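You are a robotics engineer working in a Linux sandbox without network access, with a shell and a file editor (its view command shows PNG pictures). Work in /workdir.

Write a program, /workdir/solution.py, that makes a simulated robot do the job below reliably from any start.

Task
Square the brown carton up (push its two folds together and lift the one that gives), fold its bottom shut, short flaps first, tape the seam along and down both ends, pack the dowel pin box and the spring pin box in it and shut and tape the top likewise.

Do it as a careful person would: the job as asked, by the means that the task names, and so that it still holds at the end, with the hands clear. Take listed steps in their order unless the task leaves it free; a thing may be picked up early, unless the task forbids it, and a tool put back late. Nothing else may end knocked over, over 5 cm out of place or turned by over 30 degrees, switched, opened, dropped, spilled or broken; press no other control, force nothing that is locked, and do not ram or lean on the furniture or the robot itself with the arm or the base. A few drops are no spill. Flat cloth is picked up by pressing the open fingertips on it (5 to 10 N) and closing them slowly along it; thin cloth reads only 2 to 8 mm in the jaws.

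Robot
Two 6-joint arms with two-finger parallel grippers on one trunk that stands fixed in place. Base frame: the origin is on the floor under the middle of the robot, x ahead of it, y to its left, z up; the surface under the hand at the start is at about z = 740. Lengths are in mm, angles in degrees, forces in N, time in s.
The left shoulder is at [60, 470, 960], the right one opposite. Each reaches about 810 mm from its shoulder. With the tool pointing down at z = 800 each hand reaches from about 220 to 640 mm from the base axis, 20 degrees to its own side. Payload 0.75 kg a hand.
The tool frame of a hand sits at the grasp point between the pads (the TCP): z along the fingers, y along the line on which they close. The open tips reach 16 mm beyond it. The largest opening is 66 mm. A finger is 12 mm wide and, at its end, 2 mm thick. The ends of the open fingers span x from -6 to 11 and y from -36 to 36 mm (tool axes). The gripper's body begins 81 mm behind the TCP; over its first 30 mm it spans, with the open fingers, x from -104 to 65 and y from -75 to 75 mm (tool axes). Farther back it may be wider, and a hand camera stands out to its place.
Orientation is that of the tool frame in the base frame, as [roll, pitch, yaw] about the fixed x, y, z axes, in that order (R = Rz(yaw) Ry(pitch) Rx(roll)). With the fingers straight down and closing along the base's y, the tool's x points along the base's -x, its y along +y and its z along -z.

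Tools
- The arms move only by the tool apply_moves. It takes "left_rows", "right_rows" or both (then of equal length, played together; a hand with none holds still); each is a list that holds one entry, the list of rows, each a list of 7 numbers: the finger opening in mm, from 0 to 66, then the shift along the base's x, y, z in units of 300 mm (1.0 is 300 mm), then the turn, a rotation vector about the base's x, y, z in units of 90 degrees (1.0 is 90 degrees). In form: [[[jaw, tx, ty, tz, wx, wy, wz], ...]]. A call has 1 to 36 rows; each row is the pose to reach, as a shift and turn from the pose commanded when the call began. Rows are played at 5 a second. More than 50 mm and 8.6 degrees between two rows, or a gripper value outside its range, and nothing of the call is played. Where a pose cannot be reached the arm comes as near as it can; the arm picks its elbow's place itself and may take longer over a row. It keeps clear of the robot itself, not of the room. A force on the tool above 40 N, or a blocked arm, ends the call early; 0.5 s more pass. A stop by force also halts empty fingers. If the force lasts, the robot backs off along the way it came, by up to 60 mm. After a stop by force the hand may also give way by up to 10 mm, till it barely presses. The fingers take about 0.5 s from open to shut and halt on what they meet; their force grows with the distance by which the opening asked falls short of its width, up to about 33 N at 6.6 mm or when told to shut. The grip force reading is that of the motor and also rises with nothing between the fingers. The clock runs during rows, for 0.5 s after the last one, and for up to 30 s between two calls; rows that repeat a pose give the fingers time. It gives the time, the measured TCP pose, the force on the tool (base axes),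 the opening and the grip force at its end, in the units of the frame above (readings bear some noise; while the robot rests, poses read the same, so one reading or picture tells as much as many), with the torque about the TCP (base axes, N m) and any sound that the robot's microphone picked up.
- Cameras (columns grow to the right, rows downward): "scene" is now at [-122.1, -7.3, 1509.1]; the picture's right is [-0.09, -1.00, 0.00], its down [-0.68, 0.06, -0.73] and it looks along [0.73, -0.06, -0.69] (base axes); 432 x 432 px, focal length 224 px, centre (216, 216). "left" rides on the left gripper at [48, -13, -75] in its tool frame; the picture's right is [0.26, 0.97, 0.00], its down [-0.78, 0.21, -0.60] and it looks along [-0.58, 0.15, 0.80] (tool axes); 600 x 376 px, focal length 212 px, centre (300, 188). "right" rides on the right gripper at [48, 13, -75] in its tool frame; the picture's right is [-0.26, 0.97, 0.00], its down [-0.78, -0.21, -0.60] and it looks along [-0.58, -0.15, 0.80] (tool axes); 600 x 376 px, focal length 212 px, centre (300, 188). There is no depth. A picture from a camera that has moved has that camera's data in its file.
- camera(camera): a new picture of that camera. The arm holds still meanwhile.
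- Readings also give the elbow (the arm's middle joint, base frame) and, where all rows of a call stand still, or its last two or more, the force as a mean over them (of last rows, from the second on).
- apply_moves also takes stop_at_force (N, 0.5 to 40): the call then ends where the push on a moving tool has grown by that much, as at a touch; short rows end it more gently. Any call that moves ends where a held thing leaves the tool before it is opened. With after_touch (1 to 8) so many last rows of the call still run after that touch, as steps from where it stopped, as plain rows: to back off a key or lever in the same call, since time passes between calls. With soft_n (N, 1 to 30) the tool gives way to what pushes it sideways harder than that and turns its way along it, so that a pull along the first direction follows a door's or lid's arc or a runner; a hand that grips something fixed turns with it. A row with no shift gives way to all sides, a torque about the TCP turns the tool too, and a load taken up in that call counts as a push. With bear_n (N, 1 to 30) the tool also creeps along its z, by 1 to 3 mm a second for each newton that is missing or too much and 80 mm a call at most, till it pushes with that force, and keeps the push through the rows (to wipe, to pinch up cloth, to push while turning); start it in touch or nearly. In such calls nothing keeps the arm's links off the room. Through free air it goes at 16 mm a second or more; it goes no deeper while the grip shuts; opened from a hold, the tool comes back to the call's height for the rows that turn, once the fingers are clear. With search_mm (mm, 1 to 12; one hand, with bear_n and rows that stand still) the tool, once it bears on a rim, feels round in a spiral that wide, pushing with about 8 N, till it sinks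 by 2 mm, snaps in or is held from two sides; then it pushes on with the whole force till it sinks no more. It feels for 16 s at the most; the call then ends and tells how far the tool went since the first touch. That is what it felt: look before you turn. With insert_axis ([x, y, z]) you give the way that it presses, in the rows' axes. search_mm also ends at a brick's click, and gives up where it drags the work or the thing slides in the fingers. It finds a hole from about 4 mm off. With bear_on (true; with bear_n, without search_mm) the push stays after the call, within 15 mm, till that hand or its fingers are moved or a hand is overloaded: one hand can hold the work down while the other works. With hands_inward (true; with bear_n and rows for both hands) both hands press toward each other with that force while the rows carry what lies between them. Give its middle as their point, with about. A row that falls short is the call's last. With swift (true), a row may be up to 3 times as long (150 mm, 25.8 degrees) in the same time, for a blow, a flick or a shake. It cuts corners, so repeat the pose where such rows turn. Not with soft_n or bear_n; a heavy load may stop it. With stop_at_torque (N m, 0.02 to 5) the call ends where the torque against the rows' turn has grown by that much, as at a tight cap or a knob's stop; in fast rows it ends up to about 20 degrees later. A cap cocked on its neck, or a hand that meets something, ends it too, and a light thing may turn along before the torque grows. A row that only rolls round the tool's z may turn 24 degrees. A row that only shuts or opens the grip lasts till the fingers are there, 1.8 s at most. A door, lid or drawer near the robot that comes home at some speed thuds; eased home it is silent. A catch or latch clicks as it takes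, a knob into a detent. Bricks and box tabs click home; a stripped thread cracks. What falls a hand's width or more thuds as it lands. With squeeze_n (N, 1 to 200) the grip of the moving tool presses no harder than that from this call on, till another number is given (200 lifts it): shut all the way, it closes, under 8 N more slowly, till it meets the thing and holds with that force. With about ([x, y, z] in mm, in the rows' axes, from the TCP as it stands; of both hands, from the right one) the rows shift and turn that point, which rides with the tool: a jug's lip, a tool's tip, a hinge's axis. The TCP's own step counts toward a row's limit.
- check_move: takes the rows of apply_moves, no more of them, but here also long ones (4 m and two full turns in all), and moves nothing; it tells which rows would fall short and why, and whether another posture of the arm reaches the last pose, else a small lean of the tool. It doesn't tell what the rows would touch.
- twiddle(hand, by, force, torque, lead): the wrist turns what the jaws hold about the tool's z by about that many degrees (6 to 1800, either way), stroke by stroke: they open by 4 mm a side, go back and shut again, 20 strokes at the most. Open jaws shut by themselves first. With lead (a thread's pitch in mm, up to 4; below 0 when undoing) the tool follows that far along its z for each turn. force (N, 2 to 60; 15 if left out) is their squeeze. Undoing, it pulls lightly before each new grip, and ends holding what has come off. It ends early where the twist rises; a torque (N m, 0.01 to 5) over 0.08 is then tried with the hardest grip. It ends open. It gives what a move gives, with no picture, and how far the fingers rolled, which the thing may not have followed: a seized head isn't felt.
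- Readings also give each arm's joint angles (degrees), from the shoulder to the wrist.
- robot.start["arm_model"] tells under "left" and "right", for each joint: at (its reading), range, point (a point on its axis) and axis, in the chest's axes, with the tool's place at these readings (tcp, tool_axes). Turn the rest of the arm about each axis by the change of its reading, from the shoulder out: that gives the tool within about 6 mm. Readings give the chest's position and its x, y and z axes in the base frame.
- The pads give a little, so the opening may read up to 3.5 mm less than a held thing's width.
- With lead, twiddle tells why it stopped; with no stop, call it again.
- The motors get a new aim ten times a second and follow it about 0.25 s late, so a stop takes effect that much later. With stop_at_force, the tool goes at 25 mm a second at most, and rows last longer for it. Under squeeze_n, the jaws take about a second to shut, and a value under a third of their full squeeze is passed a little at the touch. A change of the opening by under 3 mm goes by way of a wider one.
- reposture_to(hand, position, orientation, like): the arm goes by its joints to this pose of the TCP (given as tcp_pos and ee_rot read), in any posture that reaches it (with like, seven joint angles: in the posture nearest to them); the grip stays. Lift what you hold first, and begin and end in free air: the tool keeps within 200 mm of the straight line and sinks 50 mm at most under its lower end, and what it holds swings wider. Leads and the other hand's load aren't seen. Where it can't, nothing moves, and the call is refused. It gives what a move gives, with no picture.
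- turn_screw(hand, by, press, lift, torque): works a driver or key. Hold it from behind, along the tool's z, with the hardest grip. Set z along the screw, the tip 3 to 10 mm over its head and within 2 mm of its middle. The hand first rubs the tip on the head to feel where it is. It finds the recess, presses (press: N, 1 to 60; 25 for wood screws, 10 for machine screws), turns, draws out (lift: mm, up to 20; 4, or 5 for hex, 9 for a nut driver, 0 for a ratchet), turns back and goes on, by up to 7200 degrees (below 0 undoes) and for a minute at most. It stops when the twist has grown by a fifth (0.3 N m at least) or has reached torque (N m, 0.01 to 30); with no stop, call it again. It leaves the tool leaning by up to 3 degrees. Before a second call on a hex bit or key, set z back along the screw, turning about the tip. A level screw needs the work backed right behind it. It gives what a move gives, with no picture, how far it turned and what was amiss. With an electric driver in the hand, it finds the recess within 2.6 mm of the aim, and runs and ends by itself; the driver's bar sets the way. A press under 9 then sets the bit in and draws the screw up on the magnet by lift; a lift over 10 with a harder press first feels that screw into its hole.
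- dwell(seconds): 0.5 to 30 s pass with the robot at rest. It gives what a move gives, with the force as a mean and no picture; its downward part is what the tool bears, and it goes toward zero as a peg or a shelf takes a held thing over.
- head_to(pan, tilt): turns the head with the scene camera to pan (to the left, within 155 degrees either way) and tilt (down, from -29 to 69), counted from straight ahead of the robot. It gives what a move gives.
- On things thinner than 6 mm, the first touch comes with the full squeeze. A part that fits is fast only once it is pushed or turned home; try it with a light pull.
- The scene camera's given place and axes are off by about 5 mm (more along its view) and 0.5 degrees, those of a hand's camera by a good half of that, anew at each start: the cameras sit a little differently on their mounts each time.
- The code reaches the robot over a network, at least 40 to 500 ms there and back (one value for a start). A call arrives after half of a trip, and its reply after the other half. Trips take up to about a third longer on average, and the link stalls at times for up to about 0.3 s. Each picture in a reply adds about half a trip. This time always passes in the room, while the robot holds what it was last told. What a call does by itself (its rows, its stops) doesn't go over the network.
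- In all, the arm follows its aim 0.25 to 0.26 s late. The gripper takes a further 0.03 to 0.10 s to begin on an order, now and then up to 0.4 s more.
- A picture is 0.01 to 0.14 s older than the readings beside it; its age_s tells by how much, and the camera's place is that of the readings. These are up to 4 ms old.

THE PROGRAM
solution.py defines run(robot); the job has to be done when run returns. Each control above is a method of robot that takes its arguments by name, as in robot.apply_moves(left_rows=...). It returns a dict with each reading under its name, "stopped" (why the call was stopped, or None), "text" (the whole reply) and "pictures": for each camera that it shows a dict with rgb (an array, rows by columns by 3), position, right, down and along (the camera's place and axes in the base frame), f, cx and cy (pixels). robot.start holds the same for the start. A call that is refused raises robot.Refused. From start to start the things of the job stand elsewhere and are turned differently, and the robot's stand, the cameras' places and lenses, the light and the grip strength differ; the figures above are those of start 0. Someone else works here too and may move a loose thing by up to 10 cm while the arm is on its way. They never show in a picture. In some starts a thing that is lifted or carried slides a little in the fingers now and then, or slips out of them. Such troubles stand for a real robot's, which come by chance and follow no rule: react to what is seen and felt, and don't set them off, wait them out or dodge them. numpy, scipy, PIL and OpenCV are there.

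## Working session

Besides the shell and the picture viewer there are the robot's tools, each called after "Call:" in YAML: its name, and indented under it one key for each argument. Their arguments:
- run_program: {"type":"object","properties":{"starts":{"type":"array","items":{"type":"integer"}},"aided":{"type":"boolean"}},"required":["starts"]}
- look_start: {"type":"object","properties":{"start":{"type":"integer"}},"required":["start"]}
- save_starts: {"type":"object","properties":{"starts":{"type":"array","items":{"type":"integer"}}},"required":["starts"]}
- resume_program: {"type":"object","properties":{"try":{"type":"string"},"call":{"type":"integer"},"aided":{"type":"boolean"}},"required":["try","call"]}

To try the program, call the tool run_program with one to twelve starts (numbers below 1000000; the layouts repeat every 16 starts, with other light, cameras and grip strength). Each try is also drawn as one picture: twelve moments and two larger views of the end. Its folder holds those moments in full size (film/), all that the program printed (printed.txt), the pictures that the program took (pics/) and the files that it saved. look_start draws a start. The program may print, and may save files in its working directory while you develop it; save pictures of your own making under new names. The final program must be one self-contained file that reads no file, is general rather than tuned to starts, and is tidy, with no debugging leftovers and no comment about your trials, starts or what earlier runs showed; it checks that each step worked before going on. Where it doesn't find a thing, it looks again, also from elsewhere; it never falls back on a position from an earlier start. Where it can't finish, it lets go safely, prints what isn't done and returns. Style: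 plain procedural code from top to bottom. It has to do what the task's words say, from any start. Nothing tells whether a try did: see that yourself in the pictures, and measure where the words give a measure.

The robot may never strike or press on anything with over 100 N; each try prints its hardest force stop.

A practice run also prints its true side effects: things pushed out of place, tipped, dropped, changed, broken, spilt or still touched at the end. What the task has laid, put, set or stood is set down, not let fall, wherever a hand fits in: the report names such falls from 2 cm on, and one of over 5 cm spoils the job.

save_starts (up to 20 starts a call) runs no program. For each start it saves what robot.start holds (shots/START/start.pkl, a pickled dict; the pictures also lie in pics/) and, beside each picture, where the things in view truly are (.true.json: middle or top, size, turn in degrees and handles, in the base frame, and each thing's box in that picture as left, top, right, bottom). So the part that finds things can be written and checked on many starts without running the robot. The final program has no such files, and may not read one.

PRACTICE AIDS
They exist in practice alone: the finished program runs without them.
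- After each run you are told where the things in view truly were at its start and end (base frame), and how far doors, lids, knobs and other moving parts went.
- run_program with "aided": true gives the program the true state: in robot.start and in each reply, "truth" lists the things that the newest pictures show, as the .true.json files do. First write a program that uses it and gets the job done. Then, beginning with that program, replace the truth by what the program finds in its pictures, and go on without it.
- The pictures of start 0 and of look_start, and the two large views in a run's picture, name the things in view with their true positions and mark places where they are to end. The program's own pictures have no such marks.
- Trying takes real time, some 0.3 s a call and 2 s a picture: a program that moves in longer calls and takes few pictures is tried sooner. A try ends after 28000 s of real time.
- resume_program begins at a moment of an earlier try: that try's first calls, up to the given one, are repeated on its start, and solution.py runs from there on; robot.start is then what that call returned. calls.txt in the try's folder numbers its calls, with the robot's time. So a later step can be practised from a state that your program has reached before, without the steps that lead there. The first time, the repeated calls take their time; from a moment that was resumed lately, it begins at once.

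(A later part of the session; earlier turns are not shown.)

```bash
cd /workdir && sed -n 1,400p exp/job.py
```

```text
# ---------------------------------------------------------------- hands

PARK = vec(20, 0, 88)
TABLE = 740
HALF_LONG, HALF_WIDE, HALF_HIGH, FLAP = 101.75, 71.75, 50.5, 71
SHORT_HINGE, TOP = 46.5, 52.3
HEIGHTS = {-1: TABLE + HALF_HIGH + FLAP, 0: TABLE + 73.5, 1: TABLE + 55}
FLAT_TOP, BOX_TOP = TABLE + 10, TABLE + 34


def stance(x, y, course, up):
    """The carton's pose on the table: open top down (-1), lying with an open end toward the robot (0) or top up (1)."""
    a = heading(course)
    c = up * Z if up else np.cross(Z, a)
    return vec(x, y, HEIGHTS[up]), np.column_stack([a, np.cross(c, a), c])


def flat_pose(x, y, course):
    return vec(x, y, FLAT_TOP), rz(course - 90)


def course_of(pose):
    return bearing(pose[1][:, 0])


def apart(a, b, period=360):
    """How far two poses on the table are from each other: in mm and in degrees."""
    return vec(np.linalg.norm((a[0] - b[0])[:2]), abs(wrap(course_of(a) - course_of(b), period)))


def fingertips(point, along, closing):
    R = frame(along, closing)
    return point - 16 * R[:, 2], R


def tip_of(hand):
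    p, R = felt(hand)
    return p + 16 * R[:, 2]


def raised(pose, height):
    return pose[0] + height * Z, pose[1]


def reachable(hand, pose, flip=False, need=8, most=60):
    """The pose, leaning about the fingertips toward the shoulder as far as the arm's reach asks."""
    across, tip = np.cross(Z, SHOULDER[hand] - pose[0]), pose[0] + 16 * pose[1][:, 2]
    options = [turn(across, lean) @ pose[1] for lean in range(0, most + 1, 2)]
    return max(((tip - 16 * R[:, 2], R) for R in options), key=lambda o: min(slack(solve(hand, *o, flip=flip)), need))


def hover(hand, pose, flip=False, height=1010):
    return reachable(hand, raised(pose, max(height - pose[0][2], 0)), flip)


def parked(q):
    return np.r_[PARK, q[3:]]


def park(*hands):
    """Lift the hands and take them out of the way and out of the picture."""
    hands = hands or HANDS
    move(**{h: hover(h, goal_of(h), arms[h]["q"][4] < 0) for h in hands})
    sweep({h: parked(arms[h]["q"]) for h in hands})


def come_over(poses, flip=False, height=1010):
    """From where they are parked, bring the hands over these poses."""
    ends = {h: posture(h, hover(h, pose, flip, height), flip) for h, pose in poses.items()}
    for h, q in ends.items():
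        repose(h, parked(q))
    sweep(ends)


def approach(poses, flip=False, height=1010):
    """Come over the carton, and see that it is still where it was."""
    come_over(poses, flip, height)
    check_unmoved()


def holds(hand, width, tolerance):
    return abs(reading(hand, "opening") - width) < tolerance


def touch_down(*hands):
    """Go on lowering the hands till they meet something; the heights at which their tips then read."""
    free = list(hands)
    for _ in range(8):
        before = {h: tip_of(h)[2] for h in free}
        shift(**{h: -3.5 * Z for h in free})
        free = [h for h in free if before[h] - tip_of(h)[2] > 1.4 or lag(h)[2] > -3]
        if not free:
            return {h: tip_of(h)[2] for h in hands}
    raise Trouble("the fingers found nothing to touch")


# ---------------------------------------------------------------- matching the arms and the scene camera

SHOWINGS = (20, 20, -45), (70, 40, 45), (45, 10, -45), (62, -30, 45)
ZERO_MEAN, ZERO_SPREAD = vec(0, 0.5, -0.3, 0, 0.5, 0), vec(1.3, 0.7, 0.7, 3.2, 1.8, 4)


def showing_pose(hand, eye, flat, lean_in, back, roll):
    """Open fingertips on the line from the scene camera to the flat carton, the hand's bulky side turned away."""
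    sight = flat[0] + vec(15, 75 * SIDE[hand], 0) - eye
    along = turn(Y, back) @ turn(X, -SIDE[hand] * lean_in) @ -Z
    closing = turn(along, SIDE[hand] * roll) @ np.cross(sight, along)
    return reachable(hand, fingertips(eye + sight * (890 - eye[2]) / sight[2], along, closing))


def calibrate(flat):
    """Show each hand to the scene camera in several postures, and work out the joints' zeros and the picture's shift."""
    empty, sightings = look(), []
    jaws(66, 66, wait=0)
    for hand in HANDS:
        poses = [showing_pose(hand, empty["eye"], flat, *how) for how in SHOWINGS]
        come_over({hand: poses[0]})
        for pose in poses:
            swing(**{hand: pose})
            call("dwell", seconds=0.5)
            tips, match = find_fingertips(look(), empty, felt(hand))
            if match<0.8: print('   cal',hand,round(match,2),(tips-project(empty,placed(felt(hand),FINGERTIPS))).ravel()) #d
            if match > 0.7:
                sightings.append((hand, joints(hand), tips))
        park(hand)
    if min(sum(h == hand for h, *_ in sightings) for hand in HANDS) < 2:
        raise Trouble("the fingers were not seen well enough")
    fit_zeros(empty, sightings)


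def fit_zeros(view, sightings):
    """Arms like these are set up so that an upright tool is read about right; each joint by itself may be far off."""
    upright = {h: posture(h, (vec(350, 150 * SIDE[h], 900), frame(-Z, Y))) for h in HANDS}

    def errors(unknowns):
        zeros, picture_shift = dict(zip(HANDS, unknowns[:12].reshape(2, 6))), unknowns[12:]
        parts = [picture_shift / 1.8]
        for h in HANDS:
            parts += [(zeros[h] - ZERO_MEAN) / ZERO_SPREAD, (links(h, upright[h] + zeros[h])[0] - links(h, upright[h])[0] + 4 * Z) / 4.5]
        for h, q, tips in sightings:
            off = (project(view, placed(links(h, q + zeros[h]), FINGERTIPS)) + picture_shift - tips).ravel() / 0.5
            parts.append(off / (1 + off ** 2 / 6) ** 0.25)
        return np.concatenate(parts)

    fit = least_squares(errors, np.zeros(14))
    for h, zero in zip(HANDS, fit.x[:12].reshape(2, 6)):
        arms[h]["zero"] = arms[h]["zero"] + zero
    state["picture shift"] = state["picture shift"] + fit.x[12:]
    print('   zeros',fit.x[:6],fit.x[6:12],fit.x[12:],round(fit.cost,1)) #d


# ---------------------------------------------------------------- squaring up

def slide_flat(start, end):
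    """Press the fingertips of both hands on the flat carton, turn it square and slide it to a place."""
    def tips(pose, height=0):
        return {h: reachable(h, fingertips(pose[0] + pose[1] @ vec(-25, 115 * SIDE[h], height), -Z, Y), need=10) for h in HANDS}

    square = vec(end[0][0], start[0][1] + 0.25 * (end[0][1] - start[0][1]), FLAT_TOP), end[1]
    path = [between(a, b, t) for a, b in ((start, square), (square, end)) for t in (0.25, 0.5, 0.75, 1)]
    jaws(0, 0, wait=0)
    come_over(tips(start))
    move(**tips(start, 25))
    settle(*HANDS)
    check_unmoved()
    move(**tips(start), step=6)
    press(-8 * Z, -8 * Z)
    move(**{h: [tips(pose)[h] for pose in path] for h in HANDS}, step=10, turn_step=3)
    st('slid') #d
    press(0 * Z, 0 * Z, rows=2)
    move(**tips(end, 40), step=10)
    park()


def square_up(tube, wall, poke_at):
    """Push the two folds together, lift the right one, and fold the tube past square so that it stays square."""
    v = tube[1][:, 0]
    fold = vec(*tube[0][:2], 0) + (100 + 70 * cos(wall)) * v
    level = {h: TABLE for h in HANDS}
    begin = wall - 5 if wall > 12 else poke_at

    def poke(hand, across, height, lean):
        along = -Z * cos(lean) - SIDE[hand] * v * sin(lean)
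        return fingertips(fold + across * v + (level[hand] + height) * Z, along, np.cross(np.cross(v, Z), along))

    def left(opened, gap=0):
        t = np.clip((opened - 35) / 40, 0, 1)
        return poke("left", gap + 1 + 3 * t, 14 * t, 37 + 15 * t)

    def right(opened, gap=0):
        lean = np.interp(opened, [25, 55], [37, 27])
        return poke("right", -201 - gap - 140 * cos(opened), np.interp(opened, [75, 105], [140, 145]) * sin(opened), lean)

    def thrust(opened):
        diagonal = unit(v * (200 + 140 * cos(opened)) - Z * 140 * sin(opened))
        return np.interp(opened, [15, 40, 100], [20, 10, 7]) * diagonal - 5 * Z * (opened > 105)

    def open_to(*angles):
        for opened in angles:
            force = thrust(opened)
            if opened > begin:
                move(left(opened), right(opened), step=6, turn_step=3, pushes={"left": -(force @ v) * v, "right": force})

    jaws(0, 0, wait=0)
    wide = {"left": left(0, 16), "right": right(0, 16)}
    come_over(wide)
    move(**{h: raised(p, 30) for h, p in wide.items()}, step=20)
    check_unmoved()
    move(**{h: raised(p, 5) for h, p in wide.items()}, step=20)
    level.update(touch_down(*HANDS))
    move(left(begin, 16), right(begin, 16))
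    settle(*HANDS)
    move(left(begin), right(begin), step=4)
    press(-(thrust(begin) @ v) * v, (thrust(begin) @ v) * v)
    st(f'push {I(level.values())}') #d
    span = np.linalg.norm(tip_of("left") - tip_of("right"))
    open_to(9, 16, 25, 35)
    print('   span',round(span),round(np.linalg.norm(tip_of("left") - tip_of("right")))) #d
    if begin < 9 and np.linalg.norm(tip_of("left") - tip_of("right")) > span - 8:
        move(left(0, 16), right(35, 50), step=8, pushes={h: 0 * Z for h in HANDS})
        raise Trouble("the fold did not lift")
    open_to(47, 60, 75, 90, 105)
    press(right=thrust(106), rows=2)
    move([raised(left(105, 16), 40), raised(left(105, 65), 70)], step=12, pushes={"left": 0 * Z})
    for opened in (115, 123, 129, 133, 137, 141):
        moved = move(right=right(opened), step=6, pushes={"right": thrust(opened)}, may_stop=True)
        if not moved or (opened > 125 and lag("right") @ v > 3):
            break
    st(f'arc {opened} h {tip_of("right")[2]-level["right"]:.0f}',['right']) #d
    call("dwell", seconds=4)
    for opened in (125, 110, 95):
        move(right=right(opened), step=8, pushes={"right": thrust(opened) * (opened - 95) / 40})
    move(right=raised(right(90, 25), 25), step=10)
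    park()


# ---------------------------------------------------------------- turning the carton

def clamp(hand, pose, line, tilt, spot, squeeze):
    """Open fingertips on an end wall, closing along a line and at a spot given in the carton's axes."""
    p, R = pose
    out, closing = SIDE[hand] * R[:, 0], R @ line
    up = np.cross(out, closing)
    up *= np.sign(up[2])
    along = -out * cos(tilt) - up * sin(tilt)
    side = np.sign(np.cross(along, closing)[2])
    return fingertips(p + R @ spot + out * (103.5 - squeeze), along, side * closing)


def carry(start, end, lift, line, tilt, spot, squeeze, flip=False, jaw=66):
    """Take the carton between both hands from one pose to another."""
    parts = steps(start, end, 40, 9)
    path = [start, start, start, raised(start, lift)]
    path += [raised(between(start, end, t), lift * (1 + 0.7 * sin(180 * t))) for t in np.arange(1, parts + 1) / parts]
    path += [raised(end, min(lift, 10)), raised(end, 1)]

    def both(pose, depth):
        return {h: clamp(h, pose, line, tilt, spot, depth) for h in HANDS}

    jaws(jaw, jaw, wait=0)
    approach(both(start, -25), flip)
    move(**both(start, -25))
    settle(*HANDS)
    for h in HANDS:
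        arms[h]["trim"] = SIDE[h] * 0.6 * squeeze * start[1][:, 0]
    for k, pose in enumerate(path):
        move(**both(pose, squeeze), step=12 if 0 < k < len(path) - 1 else 6, turn_step=4)
        dbg_carry(k,pose,len(path)) #d
        a = pose[1][:, 0]
        if (tip_of("left") - tip_of("right")) @ a < 197 - squeeze / 2 and k > 2:
            print('   NARROW') #d
        lags = {h: lag(h) for h in HANDS}
        preload = np.mean([-SIDE[h] * (lags[h] + arms[h]["trim"]) @ a for h in HANDS])
        gap = (lags["left"] - lags["right"]) @ a / 2
        for h in HANDS:
            arms[h]["trim"] = arms[h]["trim"] + 0.6 * (lags[h] + SIDE[h] * (preload - squeeze - gap) * a)
            arms[h]["trim"][2] = max(arms[h]["trim"][2], -5)
    move(**both(end, 0), step=4)
    for h in HANDS:
        arms[h]["trim"] = np.zeros(3)
    move(**both(end, -25), step=5)
    park()


def slew(start, end):
    """Turn and shift the standing carton: the empty one clear of the table, the upright one sliding."""
    lift, squeeze = (6, 4) if start[1][2, 2] < 0 else (1, 7)
    carry(start, end, lift, Y, 62, start[1].T @ (25 * Z), squeeze)


def lay_down(start, end):
    """A quarter turn of the taped carton that brings its open top toward the robot."""
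    top = unit(end[1].T @ Z + start[1].T @ Z)
    carry(start, end, 30, np.cross(X, top), 38, 10 * Z + end[1].T @ (5 * Z), 9, flip=True, jaw=24)


def stand_up(start, end):
    """Pinch the upper flap of the lying carton's near end and raise that end, the far edge sliding on the table."""
    courses = course_of(start), course_of(end)
    far = end[0][2] - TABLE
    edges = [vec(*pose[0][:2], TABLE) + d * heading(course - 90) for pose, course, d in zip((start, end), courses, (far, -73.5))]

    def pinch(tipped, tilt, sign, depth=28):
        t = np.clip((tipped - 15) / 65, 0, 1)
        a = heading(courses[0] + t * (courses[1] - courses[0]))
        ahead = np.cross(a, Z)
        edge = edges[0] + t * (edges[1] - edges[0]) + (3 - 5 * t + 8 * sin(180 * t)) * Z
        hinge = edge + turn(a, tipped) @ (145 * Z - (far + HALF_HIGH) * ahead)
        R = turn(a, tilt)
        return fingertips(hinge - (FLAP - depth) * R @ ahead, R @ (ahead * cos(20) + a * sin(20)), sign * R @ Z)

    def route(sign):
        p, R = pinch(0, 25, sign)
        astride = p + vec(0, 0, -22), R
        return [(astride[0] - 60 * np.cross(start[1][:, 0], Z), R), astride,
                *[pinch(tipped, max(25, 8 + 0.94 * tipped), sign) for tipped in range(10, 91, 10)]]

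    flip, way = max(((flip, route(sign)) for sign in (1, -1) for flip in (False, True)), key=lambda o: room("right", o[1], o[0]))
    jaws(right=66, wait=0)
    approach({"right": way[0]}, flip)
    move(right=way[0], step=20)
    settle("right")
    move(right=way[1:3], step=8)
    jaws(right=0, wait=4)
    if not holds("right", 3, 2):
        raise Trouble("the fingers did not get the flap")
    for pose in way[3:]:
        move(right=pose, step=12, turn_step=4)
    st('end',['right']); cs() #d
    jaws(right=40)
    shift(right=-50 * way[-1][1][:, 2], step=12)
    park("right")


# ---------------------------------------------------------------- flaps

def short_flap_pose(hand, pose, radius, fold, lean, opening=66):
    """The inner one of the open fingers on a short flap that is folded inward by so many degrees."""
    a = pose[1][:, 0]
    out = SIDE[hand] * a
    tip = pose[0] + out * (HALF_LONG - radius * sin(fold)) + Z * (SHORT_HINGE + radius * cos(fold)) + 8 * np.cross(a, Z)
    p, R = fingertips(tip, -Z * cos(lean) - out * sin(lean), a)
    return p + SIDE[hand] * R[:, 1] * opening / 2, R


def long_flap_pose(hand, pose, radius, fold, lean, aslant=0.7):
    """Shut fingertips on a long flap that is folded inward by so many degrees."""
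    a = pose[1][:, 0]
    out = SIDE[hand] * np.cross(Z, a)
    along = -Z - out * np.tan(np.radians(lean)) - aslant * SIDE[hand] * a
    tip = pose[0] + out * (HALF_WIDE - radius * sin(fold)) + Z * (HALF_HIGH + radius * cos(fold))
    return reachable(hand, fingertips(tip, along, np.cross(along, -out)), need=14, most=30)


def flap_routes(place, pose, way, right_way=None):
    return {h: [place(h, pose, *w) for w in ways] for h, ways in zip(HANDS, (way, right_way or way))}


def begin_at(routes, jaw, height):
    """Bring both hands down to the first poses of their routes."""
    first = {h: route[0] for h, route in routes.items()}
    jaws(jaw, jaw, wait=0)
    approach(first, height=height)
    move(**first, step=15)
    settle(*HANDS)


def fold_short_flaps(pose):
    """Push each short flap in while the other hand backs the carton; pinch both so that they spring back to about level."""
    def go(hands, *way, **options):
        move(**{h: [short_flap_pose(h, pose, *w) for w in way] for h in hands}, **options)

    inward = (50, -22, 34), (45, -6, 32), (42, 15, 30), (40, 45, 25), (38, 70, 20), (37, 90, 15), (38, 112, 12)
    astride = 46, 128, 8
    begin_at(flap_routes(short_flap_pose, pose, [(40, -70, 42)], [(62, -45, 34)]), 66, pose[0][2] + 160)
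    go(["left"], (10, -30, 42), step=6)
    go(["right"], *inward, step=5)
    go(["right"], (40, 70, 15), (50, 20, 25), (40, -50, 38), (28, -115, 42), step=12)
    go(["right"], (13, -155, 42), step=6)
    go(["left"], (26, -65, 42), (56, -45, 34), step=10)
    go(["left"], *inward, astride, step=5)
    go(["right"], (28, -115, 42), (45, -40, 35), (60, 20, 20), step=12)
    go(["right"], (45, 50, 15), (38, 90, 12), (38, 112, 10), astride, step=5)
    for opening in (50, 36, 24, 16, 11):
        jaws(opening, opening, wait=1, loose=True)
    call("dwell", seconds=3)
    st('pinch'); cs() #d
    jaws(24, 24, wait=2, loose=True)
    jaws(66, 66, wait=2, loose=True)
    go(HANDS, (38, 112, 10), (30, 90, 10), (90, 10, 20), step=12)
    park()


def fold_long_flaps(pose, spread):
    """Fold the near flap in while the right hand backs the carton, then the far one while the left holds it down."""
    def go(hand, *way, force=0, step=5):
        fold = way[-1][1]
        push = force * (SIDE[hand] * np.cross(pose[1][:, 0], Z) * cos(fold) - Z * sin(fold))
        move(**{hand: [long_flap_pose(hand, pose, *w) for w in way]}, step=step, pushes={hand: push})
```

```bash
cd /workdir && sed -n 400,760p exp/job.py
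```

```text
        move(**{hand: [long_flap_pose(hand, pose, *w) for w in way]}, step=step, pushes={hand: push})

    near = [(88, -85, 40), (66, -82, 40), (60, -62, 38), (54, -42, 33), (48, -24, 28)] if spread else [(54, -32, 28)]
    lean = 38 if spread else 22
    beside = pose[0] - 135 * spread * pose[1][:, 0], pose[1]
    begin_at({"left": [long_flap_pose("left", pose, *near[0])], "right": [long_flap_pose("right", beside, 36, -70, lean)]},
             0, pose[0][2] + 160)
    go("right", (36, -70, lean), step=15)
    go("right", (10, -30, lean))
    far = [(26, -62, lean), (56, -42, 25), (50, -24, 25)] if spread else [(22, -50, lean), (48, -20, lean)]
    for hand, way in (("left", near), ("right", far)):
        go(hand, *way, (46, -6, 22), step=6)
        go(hand, (43, 15, 20), (42, 35, 20), force=5)
        go(hand, (41, 52, 20), (40, 70, 20), force=9)
        go(hand, (40, 92, 20), force=16 if hand == "left" else 12)
    call("dwell", seconds=2)
    move(**flap_routes(long_flap_pose, pose, [(44, 55, 20), (110, 10, 15)]), step=12, pushes={h: 0 * Z for h in HANDS})
    park()


def spread_short_flaps(pose):
    routes = flap_routes(short_flap_pose, pose, [(58, 32, 8), (52, 5, 8), (52, -20, 5), (52, -45, 5)])
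    begin_at(routes, 66, 1000)
    move(**routes, step=6)
    call("dwell", seconds=2)
    move(**flap_routes(short_flap_pose, pose, [(52, -20, 5), (55, 5, 8), (110, 5, 12)]), step=10)
    park()


def spread_long_flaps(pose):
    """Bend the long flaps outward, the near one far, so that a hand fits into the carton."""
    outward = [(np.interp(fold, [-30, 5, 25], [50, 56, 62]), fold, 5, np.interp(fold, [-60, 5], [0.35, 0.7]))
               for fold in (25, 5, -10, -20, -32, -45, -58, -70, -85, -100, -112)]
    inward = [*outward[8:0:-2], (90, 5, 5, 0.7)]
    routes, returns = (flap_routes(long_flap_pose, pose, way, [(r, max(fold, -45), 5) for r, fold, *_ in way])
                       for way in (outward, inward))
    begin_at(routes, 0, 1000)
    move(**routes, step=6)
    st('spread'); cs() #d
    call("dwell", seconds=3)
    move(**returns, step=8)
    park()


# ---------------------------------------------------------------- tape

GUN_LOAD = 0.5, vec(55, -5, 55)
GUN_HOLD = vec(130, 19, 135), frame(vec(sin(46), 0, -cos(46)), -Y).T


def gun_pose(carton, along, height, pitch, aside=0, hold=GUN_HOLD):
    """The left hand's pose that has the roller at a place of the seam's frame, the handle leading and raised by pitch.

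    A low handle also points a little to the left, so that a push on the roller keeps the gun against its stop in the hand."""
    t = carton[1][:, 0]
    left = np.cross(Z, t)
    gun = np.column_stack([-cos(pitch) * t - sin(pitch) * Z, cos(pitch) * Z - sin(pitch) * t, left])
    R = rz(np.interp(pitch, [10, 50], [6, 0])) @ gun @ hold[1].T
    return carton[0] + along * t + aside * left + (TOP + height) * Z - R @ hold[0], R


def bar_pose(carton, aside, height, along=22, lean=58):
    """The right hand's shut fingers laid across the seam."""
    t = carton[1][:, 0]
    left = np.cross(Z, t)
    d = left * sin(lean) - Z * cos(lean)
    pose = fingertips(carton[0] + along * t + aside * left + (TOP + height) * Z, d, np.cross(t, d))
    return reachable("right", pose, need=14, most=16)


def taping_place(up):
    """Where both hands reach the whole seam best."""
    return stance(315, 8, 43, up) if up < 0 else stance(325, 10, 47, up)


def handle_pose(gun, tilt=0):
    return gun[0] + gun[1] @ vec(50, 0, -7), gun[1] @ frame(vec(sin(tilt), 0, -cos(tilt)), -Y)


def within_roll(gun, route):
    """The gun's pose, turned about the grip as little as the wrist's range asks for a route."""
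    for yaw in range(0, 25, 2):
        turned = gun[0] + gun[1] @ (50 * X - 50 * heading(yaw)), gun[1] @ rz(yaw)
        if room("left", route(turned)) > 2:
            break
    return turned


def take_gun(gun):
    """Lift the gun with a light grip, so that it swings against its stop in the hand, then grip it hard."""
    def grip_on(pose):
        return handle_pose(within_roll(pose, lambda g: [raised(handle_pose(g, 20), z) for z in (0, 130)]), 20)

    grip = grip_on(gun)
    jaws(60, wait=0)
    come_over({"left": grip})
    move([raised(grip, 80), raised(grip, 45)])
    settle("left")
    grip = grip_on(closer_look("left", find_gun, gun, 360))
    move([raised(grip, 35), grip], step=10)
    jaws(0, wait=5)
    st('gun',['left']) #d
    if not holds("left", 22, 4):
        raise Trouble("the fingers did not get the tape gun's handle")
    arms["left"]["load"] = GUN_LOAD
    move(raised(grip, 130), step=10, hold=5, squeeze_n=18)
    move(reachable("left", raised(grip, 330), need=30), step=15, hold=3, squeeze_n=200)
    print('   lifted',reading('left','opening'),reading('left','grip_force'),hang_true()) #d
    repose("left", arms["left"]["q"])


def put_gun(gun):
    def route(g):
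        return [reachable("left", raised(handle_pose(g, 25), 280), need=2), raised(handle_pose(g, 25), 90), raised(handle_pose(g, 20), 4)]

    gun = within_roll((gun[0] + vec(-6, 10, 0), gun[1]), route)
    high, near, down = route(gun)
    swing(high)
    move(near, step=15)
    settle("left")
    move(down, step=6, may_stop=True)
    arms["left"]["load"] = NO_LOAD
    jaws(0, wait=1, loose=True)
    jaws(50)
    move(raised(handle_pose(gun, 10), 120))
    park("left")


def hold_flaps(carton):
    """Press one long flap down with the left hand, and lay the right hand's fingers across both in its stead."""
    def flap(radius, fold):
        return long_flap_pose("left", carton, radius, fold, 35)

    jaws(0, 0, wait=0)
    approach({"left": flap(70, 10), "right": bar_pose(carton, -30, 100)}, height=carton[0][2] + 130)
    move(flap(46, 20), step=10)
    settle(*HANDS)
    move([flap(42, 45), flap(41, 65)], step=5, pushes={"left": -6 * Z})
    move(flap(40, 92), step=5, pushes={"left": -15 * Z})
    move(right=bar_pose(carton, 14, 55), step=15)
    settle("right")
    move(right=bar_pose(carton, 16, 0), step=6, pushes={"right": -5 * Z})
    press(-5 * Z, -16 * Z)
    move([flap(44, 55), flap(90, 10)], step=12, pushes={"left": 0 * Z})
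    st('bar',['right']); cs() #d
    park("left")


def tape_seam(carton):
    """Lay one strip up the near end, along the seam and down the far end, and cut it."""
    t = carton[1][:, 0]
    axes = np.array([t, np.cross(Z, t), Z])
    trim, seen_holds, now = np.zeros(3), [GUN_HOLD, GUN_HOLD], [60]

    def hold(pitch):
        return between(*seen_holds, np.interp(pitch, [10, 78], [0, 1]))

    def roll(*way, step=6, turn_step=2):
        now[0] = way[-1][2]
        poses = [gun_pose(carton, s + trim[0], z + trim[2], pitch, trim[1] + sum(aside), hold(pitch)) for s, z, pitch, *aside in way]
        if not move(poses, step=step, turn_step=turn_step, may_stop=True):
            if not holds("left", 22, 6):
                raise Trouble("the tape gun slipped from the hand")
            move(poses[-1], step=4, turn_step=2, may_stop=True)
        gs(carton,str(way[-1])+'b'+I(behind()),hold(now[0])) #d

    def behind():
        """How far the roller stays behind its goal, along the seam, aside and upward."""
        (p, R), (p_felt, R_felt) = goal_of("left"), felt("left")
        return axes @ (p - p_felt + (R - R_felt) @ hold(now[0])[0])

    def lean_on(axis, wanted, *place, tries=3):
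        """Move the goal till the roller bears on the carton with the wanted give."""
        for _ in range(tries):
            roll(place, step=5)
            error = wanted - behind()[axis]
            if abs(error) < 3:
                return
            trim[axis] += np.clip(error, -10, 10)

    roll((0, 110, 60, 200), (40, 80, 30, 100), (90, 45, 10, 25), step=25, turn_step=5)
    seen_holds[:] = [see_held_gun(GUN_HOLD)] * 2
    roll((20, 85, 45, 60), (-115, 60, 78, 25), step=25, turn_step=5)
    seen_holds[1] = see_held_gun(seen_holds[0])
    roll((-148, 35, 78), (-148, 0, 84), (-140, -56, 94, -4), step=15, turn_step=4)
    roll((-112, -54, 94, -4))
    lean_on(0, 21, -86, -46, 94, -4)
    for height in range(-2, 48, 8):
        roll((-86, height, 94, -4), step=4)
        if behind()[0] < 10:
            break
    roll((-82, 8, 86, -2), (-76, -8, 78))
    lean_on(2, -19, -70, -8, 78)
    trim[0] = 0
    roll((-35, -8, 78), step=5)
    press(right=0 * Z, rows=2)
    move(right=[bar_pose(carton, *w) for w in ((15, 22, 30), (-50, 35, 30), (-50, 30, -75), (-38, 10, -76))], step=20)
    move(right=bar_pose(carton, -38, -4, -76), step=6)
    press(right=-16 * Z)
    st('hold',['right']); cs() #d
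    for along, pitch in ((-15, 68), (5, 54), (25, 38), (45, 22), (62, 8)):
        lean_on(2, np.interp(pitch, [10, 50], [-15, -19]), along, -8, pitch, tries=1)
    for along in range(76, 180, 8):
        roll((along, -8, 4), step=4)
        if behind()[2] > -7:
            break
    trim[0] = along - 124
    roll((124, -12, 3))
    lean_on(0, -15, 102, -12, 3, tries=2)
    roll((102, -42, 3), step=4)
    roll((110, -42, 20), (114, -44, 40), (114, -44, 78), step=5, turn_step=3)
    roll((140, -40, 75), (160, 20, 65), (100, 110, 60, 200), step=20, turn_step=5)
    press(right=0 * Z, rows=2)
    move(right=[bar_pose(carton, -38, 15, -76), bar_pose(carton, -70, 70, -76)], step=15)
    park("right")


# ---------------------------------------------------------------- packing

HAND_SHAPE = np.array([[x, y, -72] for x in (-20, 20) for y in range(-78, 79, 26)]
                      + [[x, y, z] for x, z in ((65, -70), (65, -95), (-70, -95), (-120, -95), (-120, -140)) for y in (-28, 28)]
                      + [[x, y, z] for x in (-38, 38) for y in (-38, 38) for z in (-125, -165, -205)], float)
FINGER_SHAPE = np.array([[x, y, z] for x, y, z in product((-8, 8), (-38, 38), (16, -5))], float)
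BOX_LOAD = 0.2, 16 * Z
BOX_OUTLINE = np.array([[x, y, -15] for x in (-55, -27, 0, 27, 55) for y in (-22.5, 0, 22.5)], float)


def clearance(pose, shape, blocks):
    """The least distance of a shape's points from blocks, each given by its pose and two corners."""
    points = pose[0] + shape @ pose[1].T
    least = 99
    for (p, R), low, high in blocks:
        local = (points - p) @ R
        beyond = np.maximum(np.array(low) - local, local - high)
        least = min(least, (np.linalg.norm(np.maximum(beyond, 0), axis=1) + np.minimum(beyond.max(1), 0)).min())
    return least


def gun_blocks(gun):
    return [(gun, (-55, -15, -30), (80, 15, 15)), (gun, (75, -30, -30), (190, 88, 30)), (gun, (190, -45, -30), (252, 30, 30))]


def box_block(box):
    return box, (-55, -22.5, -34), (55, 22.5, 0)


def open_carton_blocks(carton):
    return [(carton, (-104, -74, -60), (104, 74, 60)), (carton, (-100, -94, 85), (100, 135, 122)),
            (carton, (-124, -70, 85), (124, 70, 118)), (carton, (-112, -84, 60), (112, 110, 85))]


def rake_pose(hand, top):
    """Fingertips on a box's top, leaning as far as the reach asks."""
    tangent = np.cross(Z, top - SHOULDER[hand])
    return raised(reachable(hand, fingertips(top + 25 * Z, -Z, tangent), need=6), -25)


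def box_grip(hand, top, back, lean=0):
    """Fingers astride a box, the hand's bulky side toward back."""
    return reachable(hand, fingertips(top + 4 * back - 15 * Z, turn(back, lean) @ -Z, np.cross(Z, back)), need=5, most=12)


def plan_fetch(box, blocks):
    """Which hand takes a box, with which side, and from where it can; the worth of that plan comes first."""
    best = (-np.inf,)
    spots = [box[0]] + [vec(x, y, BOX_TOP) for x in range(455, 560, 15) for y in range(-270, 271, 20)]
    rakes = {h: rake_pose(h, box[0]) for h in HANDS}
    for hand, spot in product(HANDS, spots):
        way = np.linalg.norm(spot - box[0])
        far = [np.linalg.norm((p - SHOULDER[hand])[:2]) for p in (box[0], spot)]
        if far[0] > 715 or far[1] > (565 if way else 580) or way > 180 or -way < best[0]:
            continue
        for back in (box[1][:, 0], -box[1][:, 0]):
            grip = box_grip(hand, spot, back)
            if slack(solve(hand, *grip)) < 4:
                continue
            free = [clearance(grip, HAND_SHAPE, blocks), clearance(grip, FINGER_SHAPE, blocks) + 8]
            if way:
                for t in np.linspace(0.2, 1, 5):
                    free += [clearance((box[0] + t * (spot - box[0]), box[1]), BOX_OUTLINE, blocks) + 8,
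                             clearance((rakes[hand][0] + t * (spot - box[0]), rakes[hand][1]), HAND_SHAPE, blocks) + 8]
                free = np.array(free) - 12
            worth = 3 * min(*free, 20) + 12 * min(*free, 8) - 96 - way - 60 * (way > 0)
            if worth > best[0]:
                best = worth, hand, spot, back, min(free)
    return best


def rake(hand, start, end):
    """Press the fingertips on a box's top and draw it from one place to another."""
    first = rake_pose(hand, start)
    last = first[0] + 1.1 * (end - start), first[1]
    jaws(**{hand: 18}, wait=0)
    come_over({hand: first})
    move(**{hand: [raised(first, 40), raised(first, 5)]}, step=20)
    move(**{hand: raised(first, -2)}, step=6)
    press(**{hand: -9 * Z})
    move(**{hand: raised(last, -2)}, step=10)
    press(**{hand: 0 * Z}, rows=2)
    shift(**{hand: 40 * Z + lag(hand) * [-1, -1, 0]}, step=10)
    park(hand)


def take_box(hand, box, back, find):
    """Grip a box across and lift it; the pose in which it was gripped."""
    grip = box_grip(hand, box[0], back)
    jaws(**{hand: 66}, wait=0)
    come_over({hand: grip}, height=1000)
    move(**{hand: [reachable(hand, raised(grip, 120)), raised(grip, 70), raised(grip, 35)]})
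    settle(hand)
    box = closer_look(hand, find, box, 180)
    grip = box_grip(hand, box[0], box[1][:, 0] * np.sign(box[1][:, 0] @ back))
    move(**{hand: [raised(grip, 30), grip]}, step=8)
    jaws(**{hand: 0}, wait=4)
    st('shut',[hand]) #d
    if not holds(hand, 45, 5):
        raise Trouble("the fingers did not get the box")
    arms[hand]["load"] = BOX_LOAD
    return grip


def release_box(hand, above):
    arms[hand]["load"] = NO_LOAD
    jaws(**{hand: 51}, wait=3)
    move(**{hand: above}, step=12)
    park(hand)


def put_box_back(hand, grip):
    move(**{hand: hover(hand, goal_of(hand), height=1000)}, step=15)
    swing(**{hand: hover(hand, grip, height=1000)})
    move(**{hand: [raised(grip, 60), grip]}, step=10, may_stop=True)
    release_box(hand, raised(grip, 60))


def stow_box(hand, grip, carton, slot):
    """Set the held box down across the carton's floor, in its left (1) or right (-1) half."""
    a = carton[1][:, 0]

    def over(offset, height):
        return raised(box_grip(hand, vec(*carton[0][:2], BOX_TOP + 12) + slot * offset * a, np.cross(Z, a), -6 * slot), height)

    move(**{hand: [raised(grip, 60), hover(hand, grip, height=1000)]}, step=15)
    swing(**{hand: hover(hand, over(30, 0), height=1000)})
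    move(**{hand: reachable(hand, over(30, 125), need=5)}, step=15)
    settle(hand)
    for offset, height in ((30, 70), (33, 35), (33, 12), (26, 5), (26, -2)):
        move(**{hand: over(offset, height)}, step=8)
        if height<20: st(str(height),[hand]) #d
        if height - lag(hand)[2] > max(height + 14, 24):
            raise Trouble("the box did not go down into the carton")
    release_box(hand, reachable(hand, over(26, 125), need=5))
```

```bash
cd /workdir && cat exp/flow.py
```

```text
# ---------------------------------------------------------------- keeping track of things

OUTLOOKS = {"pan": 5, "tilt": 52}, {"pan": -12, "tilt": 57}, {"pan": 22, "tilt": 46}
COLOURS = {"dowel pin box": "blue", "spring pin box": "yellow"}
UNFOLDED, SPREAD, SHUT = np.zeros(4), vec(-20, -65, -20, -20), np.full(4, 90.0)
GUN_ASIDE = vec(455, 159, TABLE + 29), np.eye(3)

known = {"up": 0, "bottom shut": False, "folds": UNFOLDED, "walls": (2,), "courses": (70, 110), "slots": {}}
places = {}


def search(find):
    """What find makes of the scene camera's picture, or else of those with the head turned elsewhere."""
    found = find(look())
    for outlook in OUTLOOKS[1:]:
        if found is None:
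            call("head_to", **outlook)
            found = find(look())
            call("head_to", **OUTLOOKS[0])
    return found


def layout(case):
    """Whether the carton lies, and whether the end that is down or far is shut."""
    return case["up"] == 0, case["up"] > 0 or (case["up"] == 0 and case["bottom shut"])


def fit_as(view, **changes):
    case = {**known, **changes}
    return fit_carton(view, *layout(case), case["folds"], case["walls"], case["courses"])


def see_carton(**changes):
    """Find the carton, expecting it as it was but for these changes; its pose."""
    def find(view):
        known.setdefault("view", view)
        for courses in (known["courses"], (0, 45, 90, 135)):
            guess, _, wrong = fit_as(view, courses=courses)
            print('   fit',I(guess) if guess is not None else None,f'{wrong:.2f}',vs_truth(guess)) #d
            if wrong < 0.22:
                return guess
        return None

    known.update(changes)
    known.pop("view", None)
    guess = search(find)
    if guess is None:
        raise Trouble("the carton was not found")
    facets = carton_facets(guess, *layout(known))
    known.update(pose=stance(*guess[:3], known["up"]), courses=(guess[2],), wall=guess[3], seen_folds=guess[4:],
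                 corners=np.concatenate([facets[:, 0], facets.sum(1), facets[:, :2].sum(1), facets[:, ::2].sum(1)]))
    return known["pose"]


def check_unmoved():
    """Trouble if card shows next to the carton where the last look at it showed none."""
    before, outline = known["view"], outline_of(known["view"], known["corners"])
    bare = cv2.erode((tan_of(before) < -0.3).astype(np.uint8), np.ones((3, 3))) * cv2.dilate(outline, np.ones((61, 61)))
    news = cv2.erode((tan_of(look()) > 0.5) * bare, np.ones((2, 2))).sum()
    if news>10: print('   news',news) #d
    if news > 70:
        raise Trouble("the carton has been moved")


def closer_look(hand, find, expected, period):
    """A thing's pose as the hand's camera sees it from just above; Trouble if it has been moved."""
    seen = find(look(hand), expected) or expected
    print('   closer',I(seen[0]-expected[0]),round(wrap(course_of(seen)-course_of(expected),period)),I(FIT),seen is expected) #d
    if (apart(seen, expected, period) > (30, 20)).any():
        raise Trouble("what the hand came for has been moved")
    return vec(*seen[0][:2], expected[0][2]), seen[1]


def see_gun():
    """Find the gun on the table. It belongs where it was first seen, or where someone else has put it since."""
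    last = places.get("gun")
    gun = search(lambda view: find_gun(view, last))
    if gun is None:
        raise Trouble("the tape gun was not found")
    if "gun's home" not in places or (last and apart(gun, last)[0] > 25):
        places["gun's home"] = gun
    places["gun"] = gun
    print('   gun',I(gun[0]),round(course_of(gun)),gun_vs_truth(gun)) #d
    return gun


def see_held_gun(expected):
    hold = search(lambda view: find_held_gun(view, expected))
    if hold is None:
        raise Trouble("the tape gun does not hang right in the hand")
    print('   hold',I(hold[0]),I(np.degrees(rotvec(hold[1]@GUN_HOLD[1].T))),'true',hang_true(),I(FIT)) #d
    return hold


def box_finder(name):
    return lambda view, near: find_box(view, COLOURS[name], near, 1 - outline_of(view, known["corners"]))


def see_box(name):
    """Find a box on the table, with the hands' cameras if the carton hides it; None if no camera shows it."""
    find, last = box_finder(name), places.get(name)
    box = find(look(), last)
    for hand in HANDS[::-1] if last and last[0][1] < 0 else HANDS:
        if box is None:
            come_over({hand: fingertips(vec(400, 230 * SIDE[hand], 1000), -Z * cos(25) - X * sin(25), Y)})
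            box = find(look(hand), last)
            park(hand)
    box = box or search(lambda view: find(view, last))
    if box:
        places[name] = vec(*box[0][:2], BOX_TOP), box[1]
    print('   box',name[:3],box and I(box[0]),box_vs_truth(name,box)) #d
    return box and places[name]


def seam_taped():
    """Whether tape shows along the seam and down both ends."""
    pose = see_carton()
    t = pose[1][:, 0]
    left, top = np.cross(Z, t), pose[0] + TOP * Z
    stations = np.arange(-90, 91, 15)
    deeper, brighter = tape_contrast(known["view"], top + stations[:, None] * t, left)
    gaps = np.sum((deeper < 0.12) & ((stations > 10) | (brighter < 0.03)))
    near = tape_contrast(known["view"], top - 104 * t - np.arange(20, 45, 6)[:, None] * Z, left)[0].mean()
    outlook = fingertips(top + 138 * t + 24 * left, -0.8 * t - 0.25 * left - 0.55 * Z, Z - 0.7 * t)
    jaws(66, wait=0)
    come_over({"left": outlook})
    move(outlook)
    far = tape_contrast(look("left"), top + 104 * t - np.arange(12, 25, 4)[:, None] * Z, left)[0].mean()
    park("left")
    print('   tape',I(100*deeper),I(100*brighter[:7]),'gaps',gaps,f'near {near:.2f} far {far:.2f}') #d
    return gaps <= 2 and near > 0.1 and far > 0.25


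# ---------------------------------------------------------------- the steps of the job

def let_go():
    """Stop pushing, open the fingers on whatever they hold, and take the hands away."""
    for hand in HANDS:
        arms[hand].update(push=0 * Z, trim=0 * Z, load=NO_LOAD)
        opening = reading(hand, "opening")
        jaws(**{hand: min(opening + 12, 66) if opening > arms[hand]["jaw"] + 1 else arms[hand]["jaw"]}, may_stop=True, squeeze_n=200)
        p, R = felt(hand)
        if p[2] < 1000:
            move(**{hand: reachable(hand, (p + 20 * Z - 25 * R[:, 2], R), arms[hand]["q"][4] < 0)}, step=10, may_stop=True)
    park()


def gun_rest():
    """Where the gun lies between its uses: at home, unless the carton needs that place."""
    return places["gun's home"] if places["gun's home"][0][1] > 150 else GUN_ASIDE


def use_gun(gun, then, work=None):
    """Take the gun, do some work with it, and lay it down again whatever happens."""
    try:
        take_gun(gun)
        if work:
            work()
    finally:
        if arms["left"]["load"] is not NO_LOAD:
            del places["gun"]
            if holds("left", 22, 6):
                move(hover("left", goal_of("left"), height=1080), step=15, may_stop=True)
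                put_gun(then)
    see_gun()


def bring(place, within, aim=None):
    """Slew the standing carton to a place unless it is there within so many mm and degrees."""
    aim = aim or place
    for _ in range(2):
        if (apart(known["pose"], place) < within).all():
            return
        slew(known["pose"], aim)
        see_carton(courses=(course_of(known["pose"]), course_of(aim)))
        aim = aim[0], rz(np.clip(course_of(place) - course_of(known["pose"]), -8, 8)) @ place[1]


def work_place(up):
    return stance(333, -35, 91, up)


def lay_flat_ready():
    """Slide the flat carton to where both hands have room beside its folds."""
    y = min(gun_rest()[0][1] - 180, 50) - 170
    box_sides = [placed(places[name], BOX_OUTLINE)[:, 0].min() for name in COLOURS if name in places and abs(places[name][0][1] - y) < 220]
    spot = flat_pose(max(300, min([475] + box_sides) - 130), y, 90)
    for _ in range(3):
        tube = known["pose"]
        flat = flat_pose(*(tube[0] - 70 * (1 - cos(known["wall"])) * tube[1][:, 0])[:2], course_of(tube))
        if (apart(flat, spot) < (22, 8)).all():
            break
        slide_flat(flat, spot)
        see_carton(courses=(course_of(tube), 90))
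    if (apart(flat, spot) > (45, 15)).any():
        raise Trouble("the flat carton did not slide to its place")


def note_boxes():
    view = look()
    for name in COLOURS:
        box = box_finder(name)(view, places.get(name))
        if box:
            places[name] = box
        print('   box',name[:3],box and I(box[0]),box_vs_truth(name,box)) #d


def get_ready(attempt):
    see_gun()
    note_boxes()
    lay_flat_ready()
    calibrate(known["pose"])
    for name in ("gun", "gun's home"):
        del places[name]
    see_carton()
    see_gun()
    note_boxes()


def clear_gun_away(attempt):
    if gun_rest() is GUN_ASIDE:
        use_gun(see_gun(), GUN_ASIDE)


def square_carton(attempt):
    known["walls"] = (4, 35, 85) if attempt else (2,)
    if known["wall"] < 50:
        lay_flat_ready()
    if known["wall"] < 78:
        tube, wall = known["pose"], known["wall"]
        known["walls"] = 4, 35, 85
        square_up(tube, wall, (2.7, 3.3, 2.2)[attempt % 3])
        see_carton()
    if known["wall"] < 78:
        raise Trouble("the carton did not stay square")
    known["walls"] = (90,)


def turn_over(motion, end, folds):
    """Give the carton a quarter turn, and see whether it looks more as it should now or as it did before."""
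    up, proof = int(round(end[1][2, 2])), 0.97
    after = {"up": up, "folds": folds, "courses": (course_of(end),)}
    try:
        motion(known["pose"], end)
    except Trouble as trouble:
        print(f"While turning the carton over: {trouble}")
        let_go()
        proof = 1.035
    view = look()
    print('   turned',round(fit_as(view, **after)[1]/fit_as(view)[1],2)) #d
    if fit_as(view, **after)[1] < proof * fit_as(view)[1]:
        raise Trouble("the carton did not turn over")
    see_carton(**after)


def stand_on_top(attempt):
    turn_over(stand_up, stance(340, -45, 88, -1), UNFOLDED)


def lay_on_side(attempt):
    bring(stance(345, -45, 88, -1), (25, 10))
    turn_over(lay_down, stance(365, -45, 90, 0), UNFOLDED)


def stand_on_bottom(attempt):
    turn_over(stand_up, stance(326, -30, 87, 1), UNFOLDED)


def bend_flaps(motion, flaps, folds, least, most, attempt):
    """Do a motion on two of the flaps, and see that they stay within these angles; a second time it has to do."""
    bring(work_place(known["up"]), (42, 11))
    motion(known["pose"])
    expected = known["folds"].copy()
    expected[flaps] = folds
    see_carton(folds=expected)
    seen = known["seen_folds"][flaps]
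    if not attempt and ((seen < least) | (seen > most)).any():
        raise Trouble("a flap did not stay where it was bent")


def shut_short_flaps(attempt):
    bend_flaps(fold_short_flaps, [0, 2], 90, 55, 180, attempt)


def shut_long_flaps(attempt):
    bend_flaps(lambda pose: fold_long_flaps(pose, known["up"] > 0), [1, 3], 48, 22, 180, attempt)


def open_short_flaps(attempt):
    bend_flaps(spread_short_flaps, [0, 2], -20, -90, 10, attempt)


def open_long_flaps(attempt):
    bend_flaps(spread_long_flaps, [1, 3], (-65, -20), -120, (-50, 0), attempt)


def tape(attempt):
    place = taping_place(known["up"])
    bring(place, (32, 6), (place[0] + (known["up"] > 0) * vec(9, -9, 0), place[1]))
    gun = see_gun()
    hold_flaps(known["pose"])
    use_gun(gun, gun_rest(), lambda: tape_seam(known["pose"]))
    known.update({"folds": SHUT, "bottom shut": True})
    known["strips"] = known.get("strips", 0) + 1 if attempt else 1
    if not seam_taped() and known["strips"] < 2:
        raise Trouble("the tape is not all there")


def choose_box():
    """The box that is best fetched next, and the plan for it."""
    boxes = {name: see_box(name) or places.get(name) for name in COLOURS if name not in known["slots"]}
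    if not any(boxes.values()):
        raise Trouble("a box was not found")
    fixed = gun_blocks(places["gun"]) + open_carton_blocks(known["pose"])
    plans = {name: plan_fetch(box, fixed + [box_block(b) for b in boxes.values() if b and b is not box]) for name, box in boxes.items() if box}
    name = max(plans, key=lambda n: plans[n][0])
    if len(plans[name]) == 1:
        raise Trouble(f"the {name} is out of reach")
    print('   plan',name[:3],plans[name][1],I(plans[name][2][:2]),round(plans[name][4])) #d
    return name, *plans[name][1:4]


def pack_box(attempt):
    bring(work_place(1), (42, 11))
    name, hand, spot, back = choose_box()
    for _ in range(3):
        if np.linalg.norm((spot - places[name][0])[:2]) > 1:
            rake(hand, places[name][0], spot)
            places[name] = spot, places[name][1]
            name, hand, spot, back = choose_box()
    slot = -sum(known["slots"].values()) or SIDE[hand]
    grip = take_box(hand, places[name], back, box_finder(name))
    try:
        check_unmoved()
        stow_box(hand, grip, known["pose"], slot)
    except Trouble:
        if holds(hand, 45, 5) and arms[hand]["load"] is not NO_LOAD:
            put_box_back(hand, grip)
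        raise
    pose = see_carton()
    inside = find_packed_box(known["view"], pose, (vec(*pose[0][:2], BOX_TOP + 10) + 26 * slot * pose[1][:, 0], rz(course_of(pose) + 90)))
    print('   in',inside and I((inside[0]-pose[0])@pose[1]),boxes_in()) #d
    if inside is None and see_box(name):
        raise Trouble(f"the {name} is not in the carton")
    known["slots"][name] = slot


def put_gun_home(attempt):
    gun, home = see_gun(), places["gun's home"]
    if (apart(gun, home) > (30, 26)).any():
        if gun_rest() is GUN_ASIDE:
            bring(stance(345, -95, 88, 1), (30, 12))
        use_gun(gun, home)


STEPS = (("getting ready", get_ready), ("clearing the work place", clear_gun_away), ("squaring the carton up", square_carton),
         ("standing it bottom up", stand_on_top), ("folding the bottom's short flaps", shut_short_flaps),
         ("folding the bottom's long flaps", shut_long_flaps), ("taping the bottom", tape), ("laying the carton down", lay_on_side),
         ("standing it upright", stand_on_bottom), ("spreading the short flaps", open_short_flaps),
         ("spreading the long flaps", open_long_flaps), ("packing the first box", pack_box), ("packing the second box", pack_box),
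         ("folding the top's short flaps", shut_short_flaps), ("folding the top's long flaps", shut_long_flaps),
         ("taping the top", tape), ("putting the tape gun back", put_gun_home))


def persist(name, step, tries=5):
    """Do a step; after trouble, let go, look again and do it anew. False if it could not be done."""
    for attempt in range(tries):
        try:
            if attempt or "view" not in known:
                let_go()
                see_carton()
            step(attempt)
            return True
        except (Trouble, state["robot"].Refused) as trouble:
            print(f"Trouble while {name}: {trouble}")
            where() #d
    return False


def run(robot):
    state.update(robot=robot, reading=robot.start)
    for hand in HANDS:
        adopt(hand)
        arms[hand]["jaw"] = 66
    begin(robot) #d
    call("head_to", **OUTLOOKS[0])
    for k, (name, step) in enumerate(STEPS):
        if not stage(k,name): continue #d
        if not persist(name, step):
            print("Not done: " + ", ".join(name for name, _ in STEPS[k:]))
            with suppress(Trouble, robot.Refused):
                let_go()
            return
    print("The carton is packed, shut and taped.")
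```

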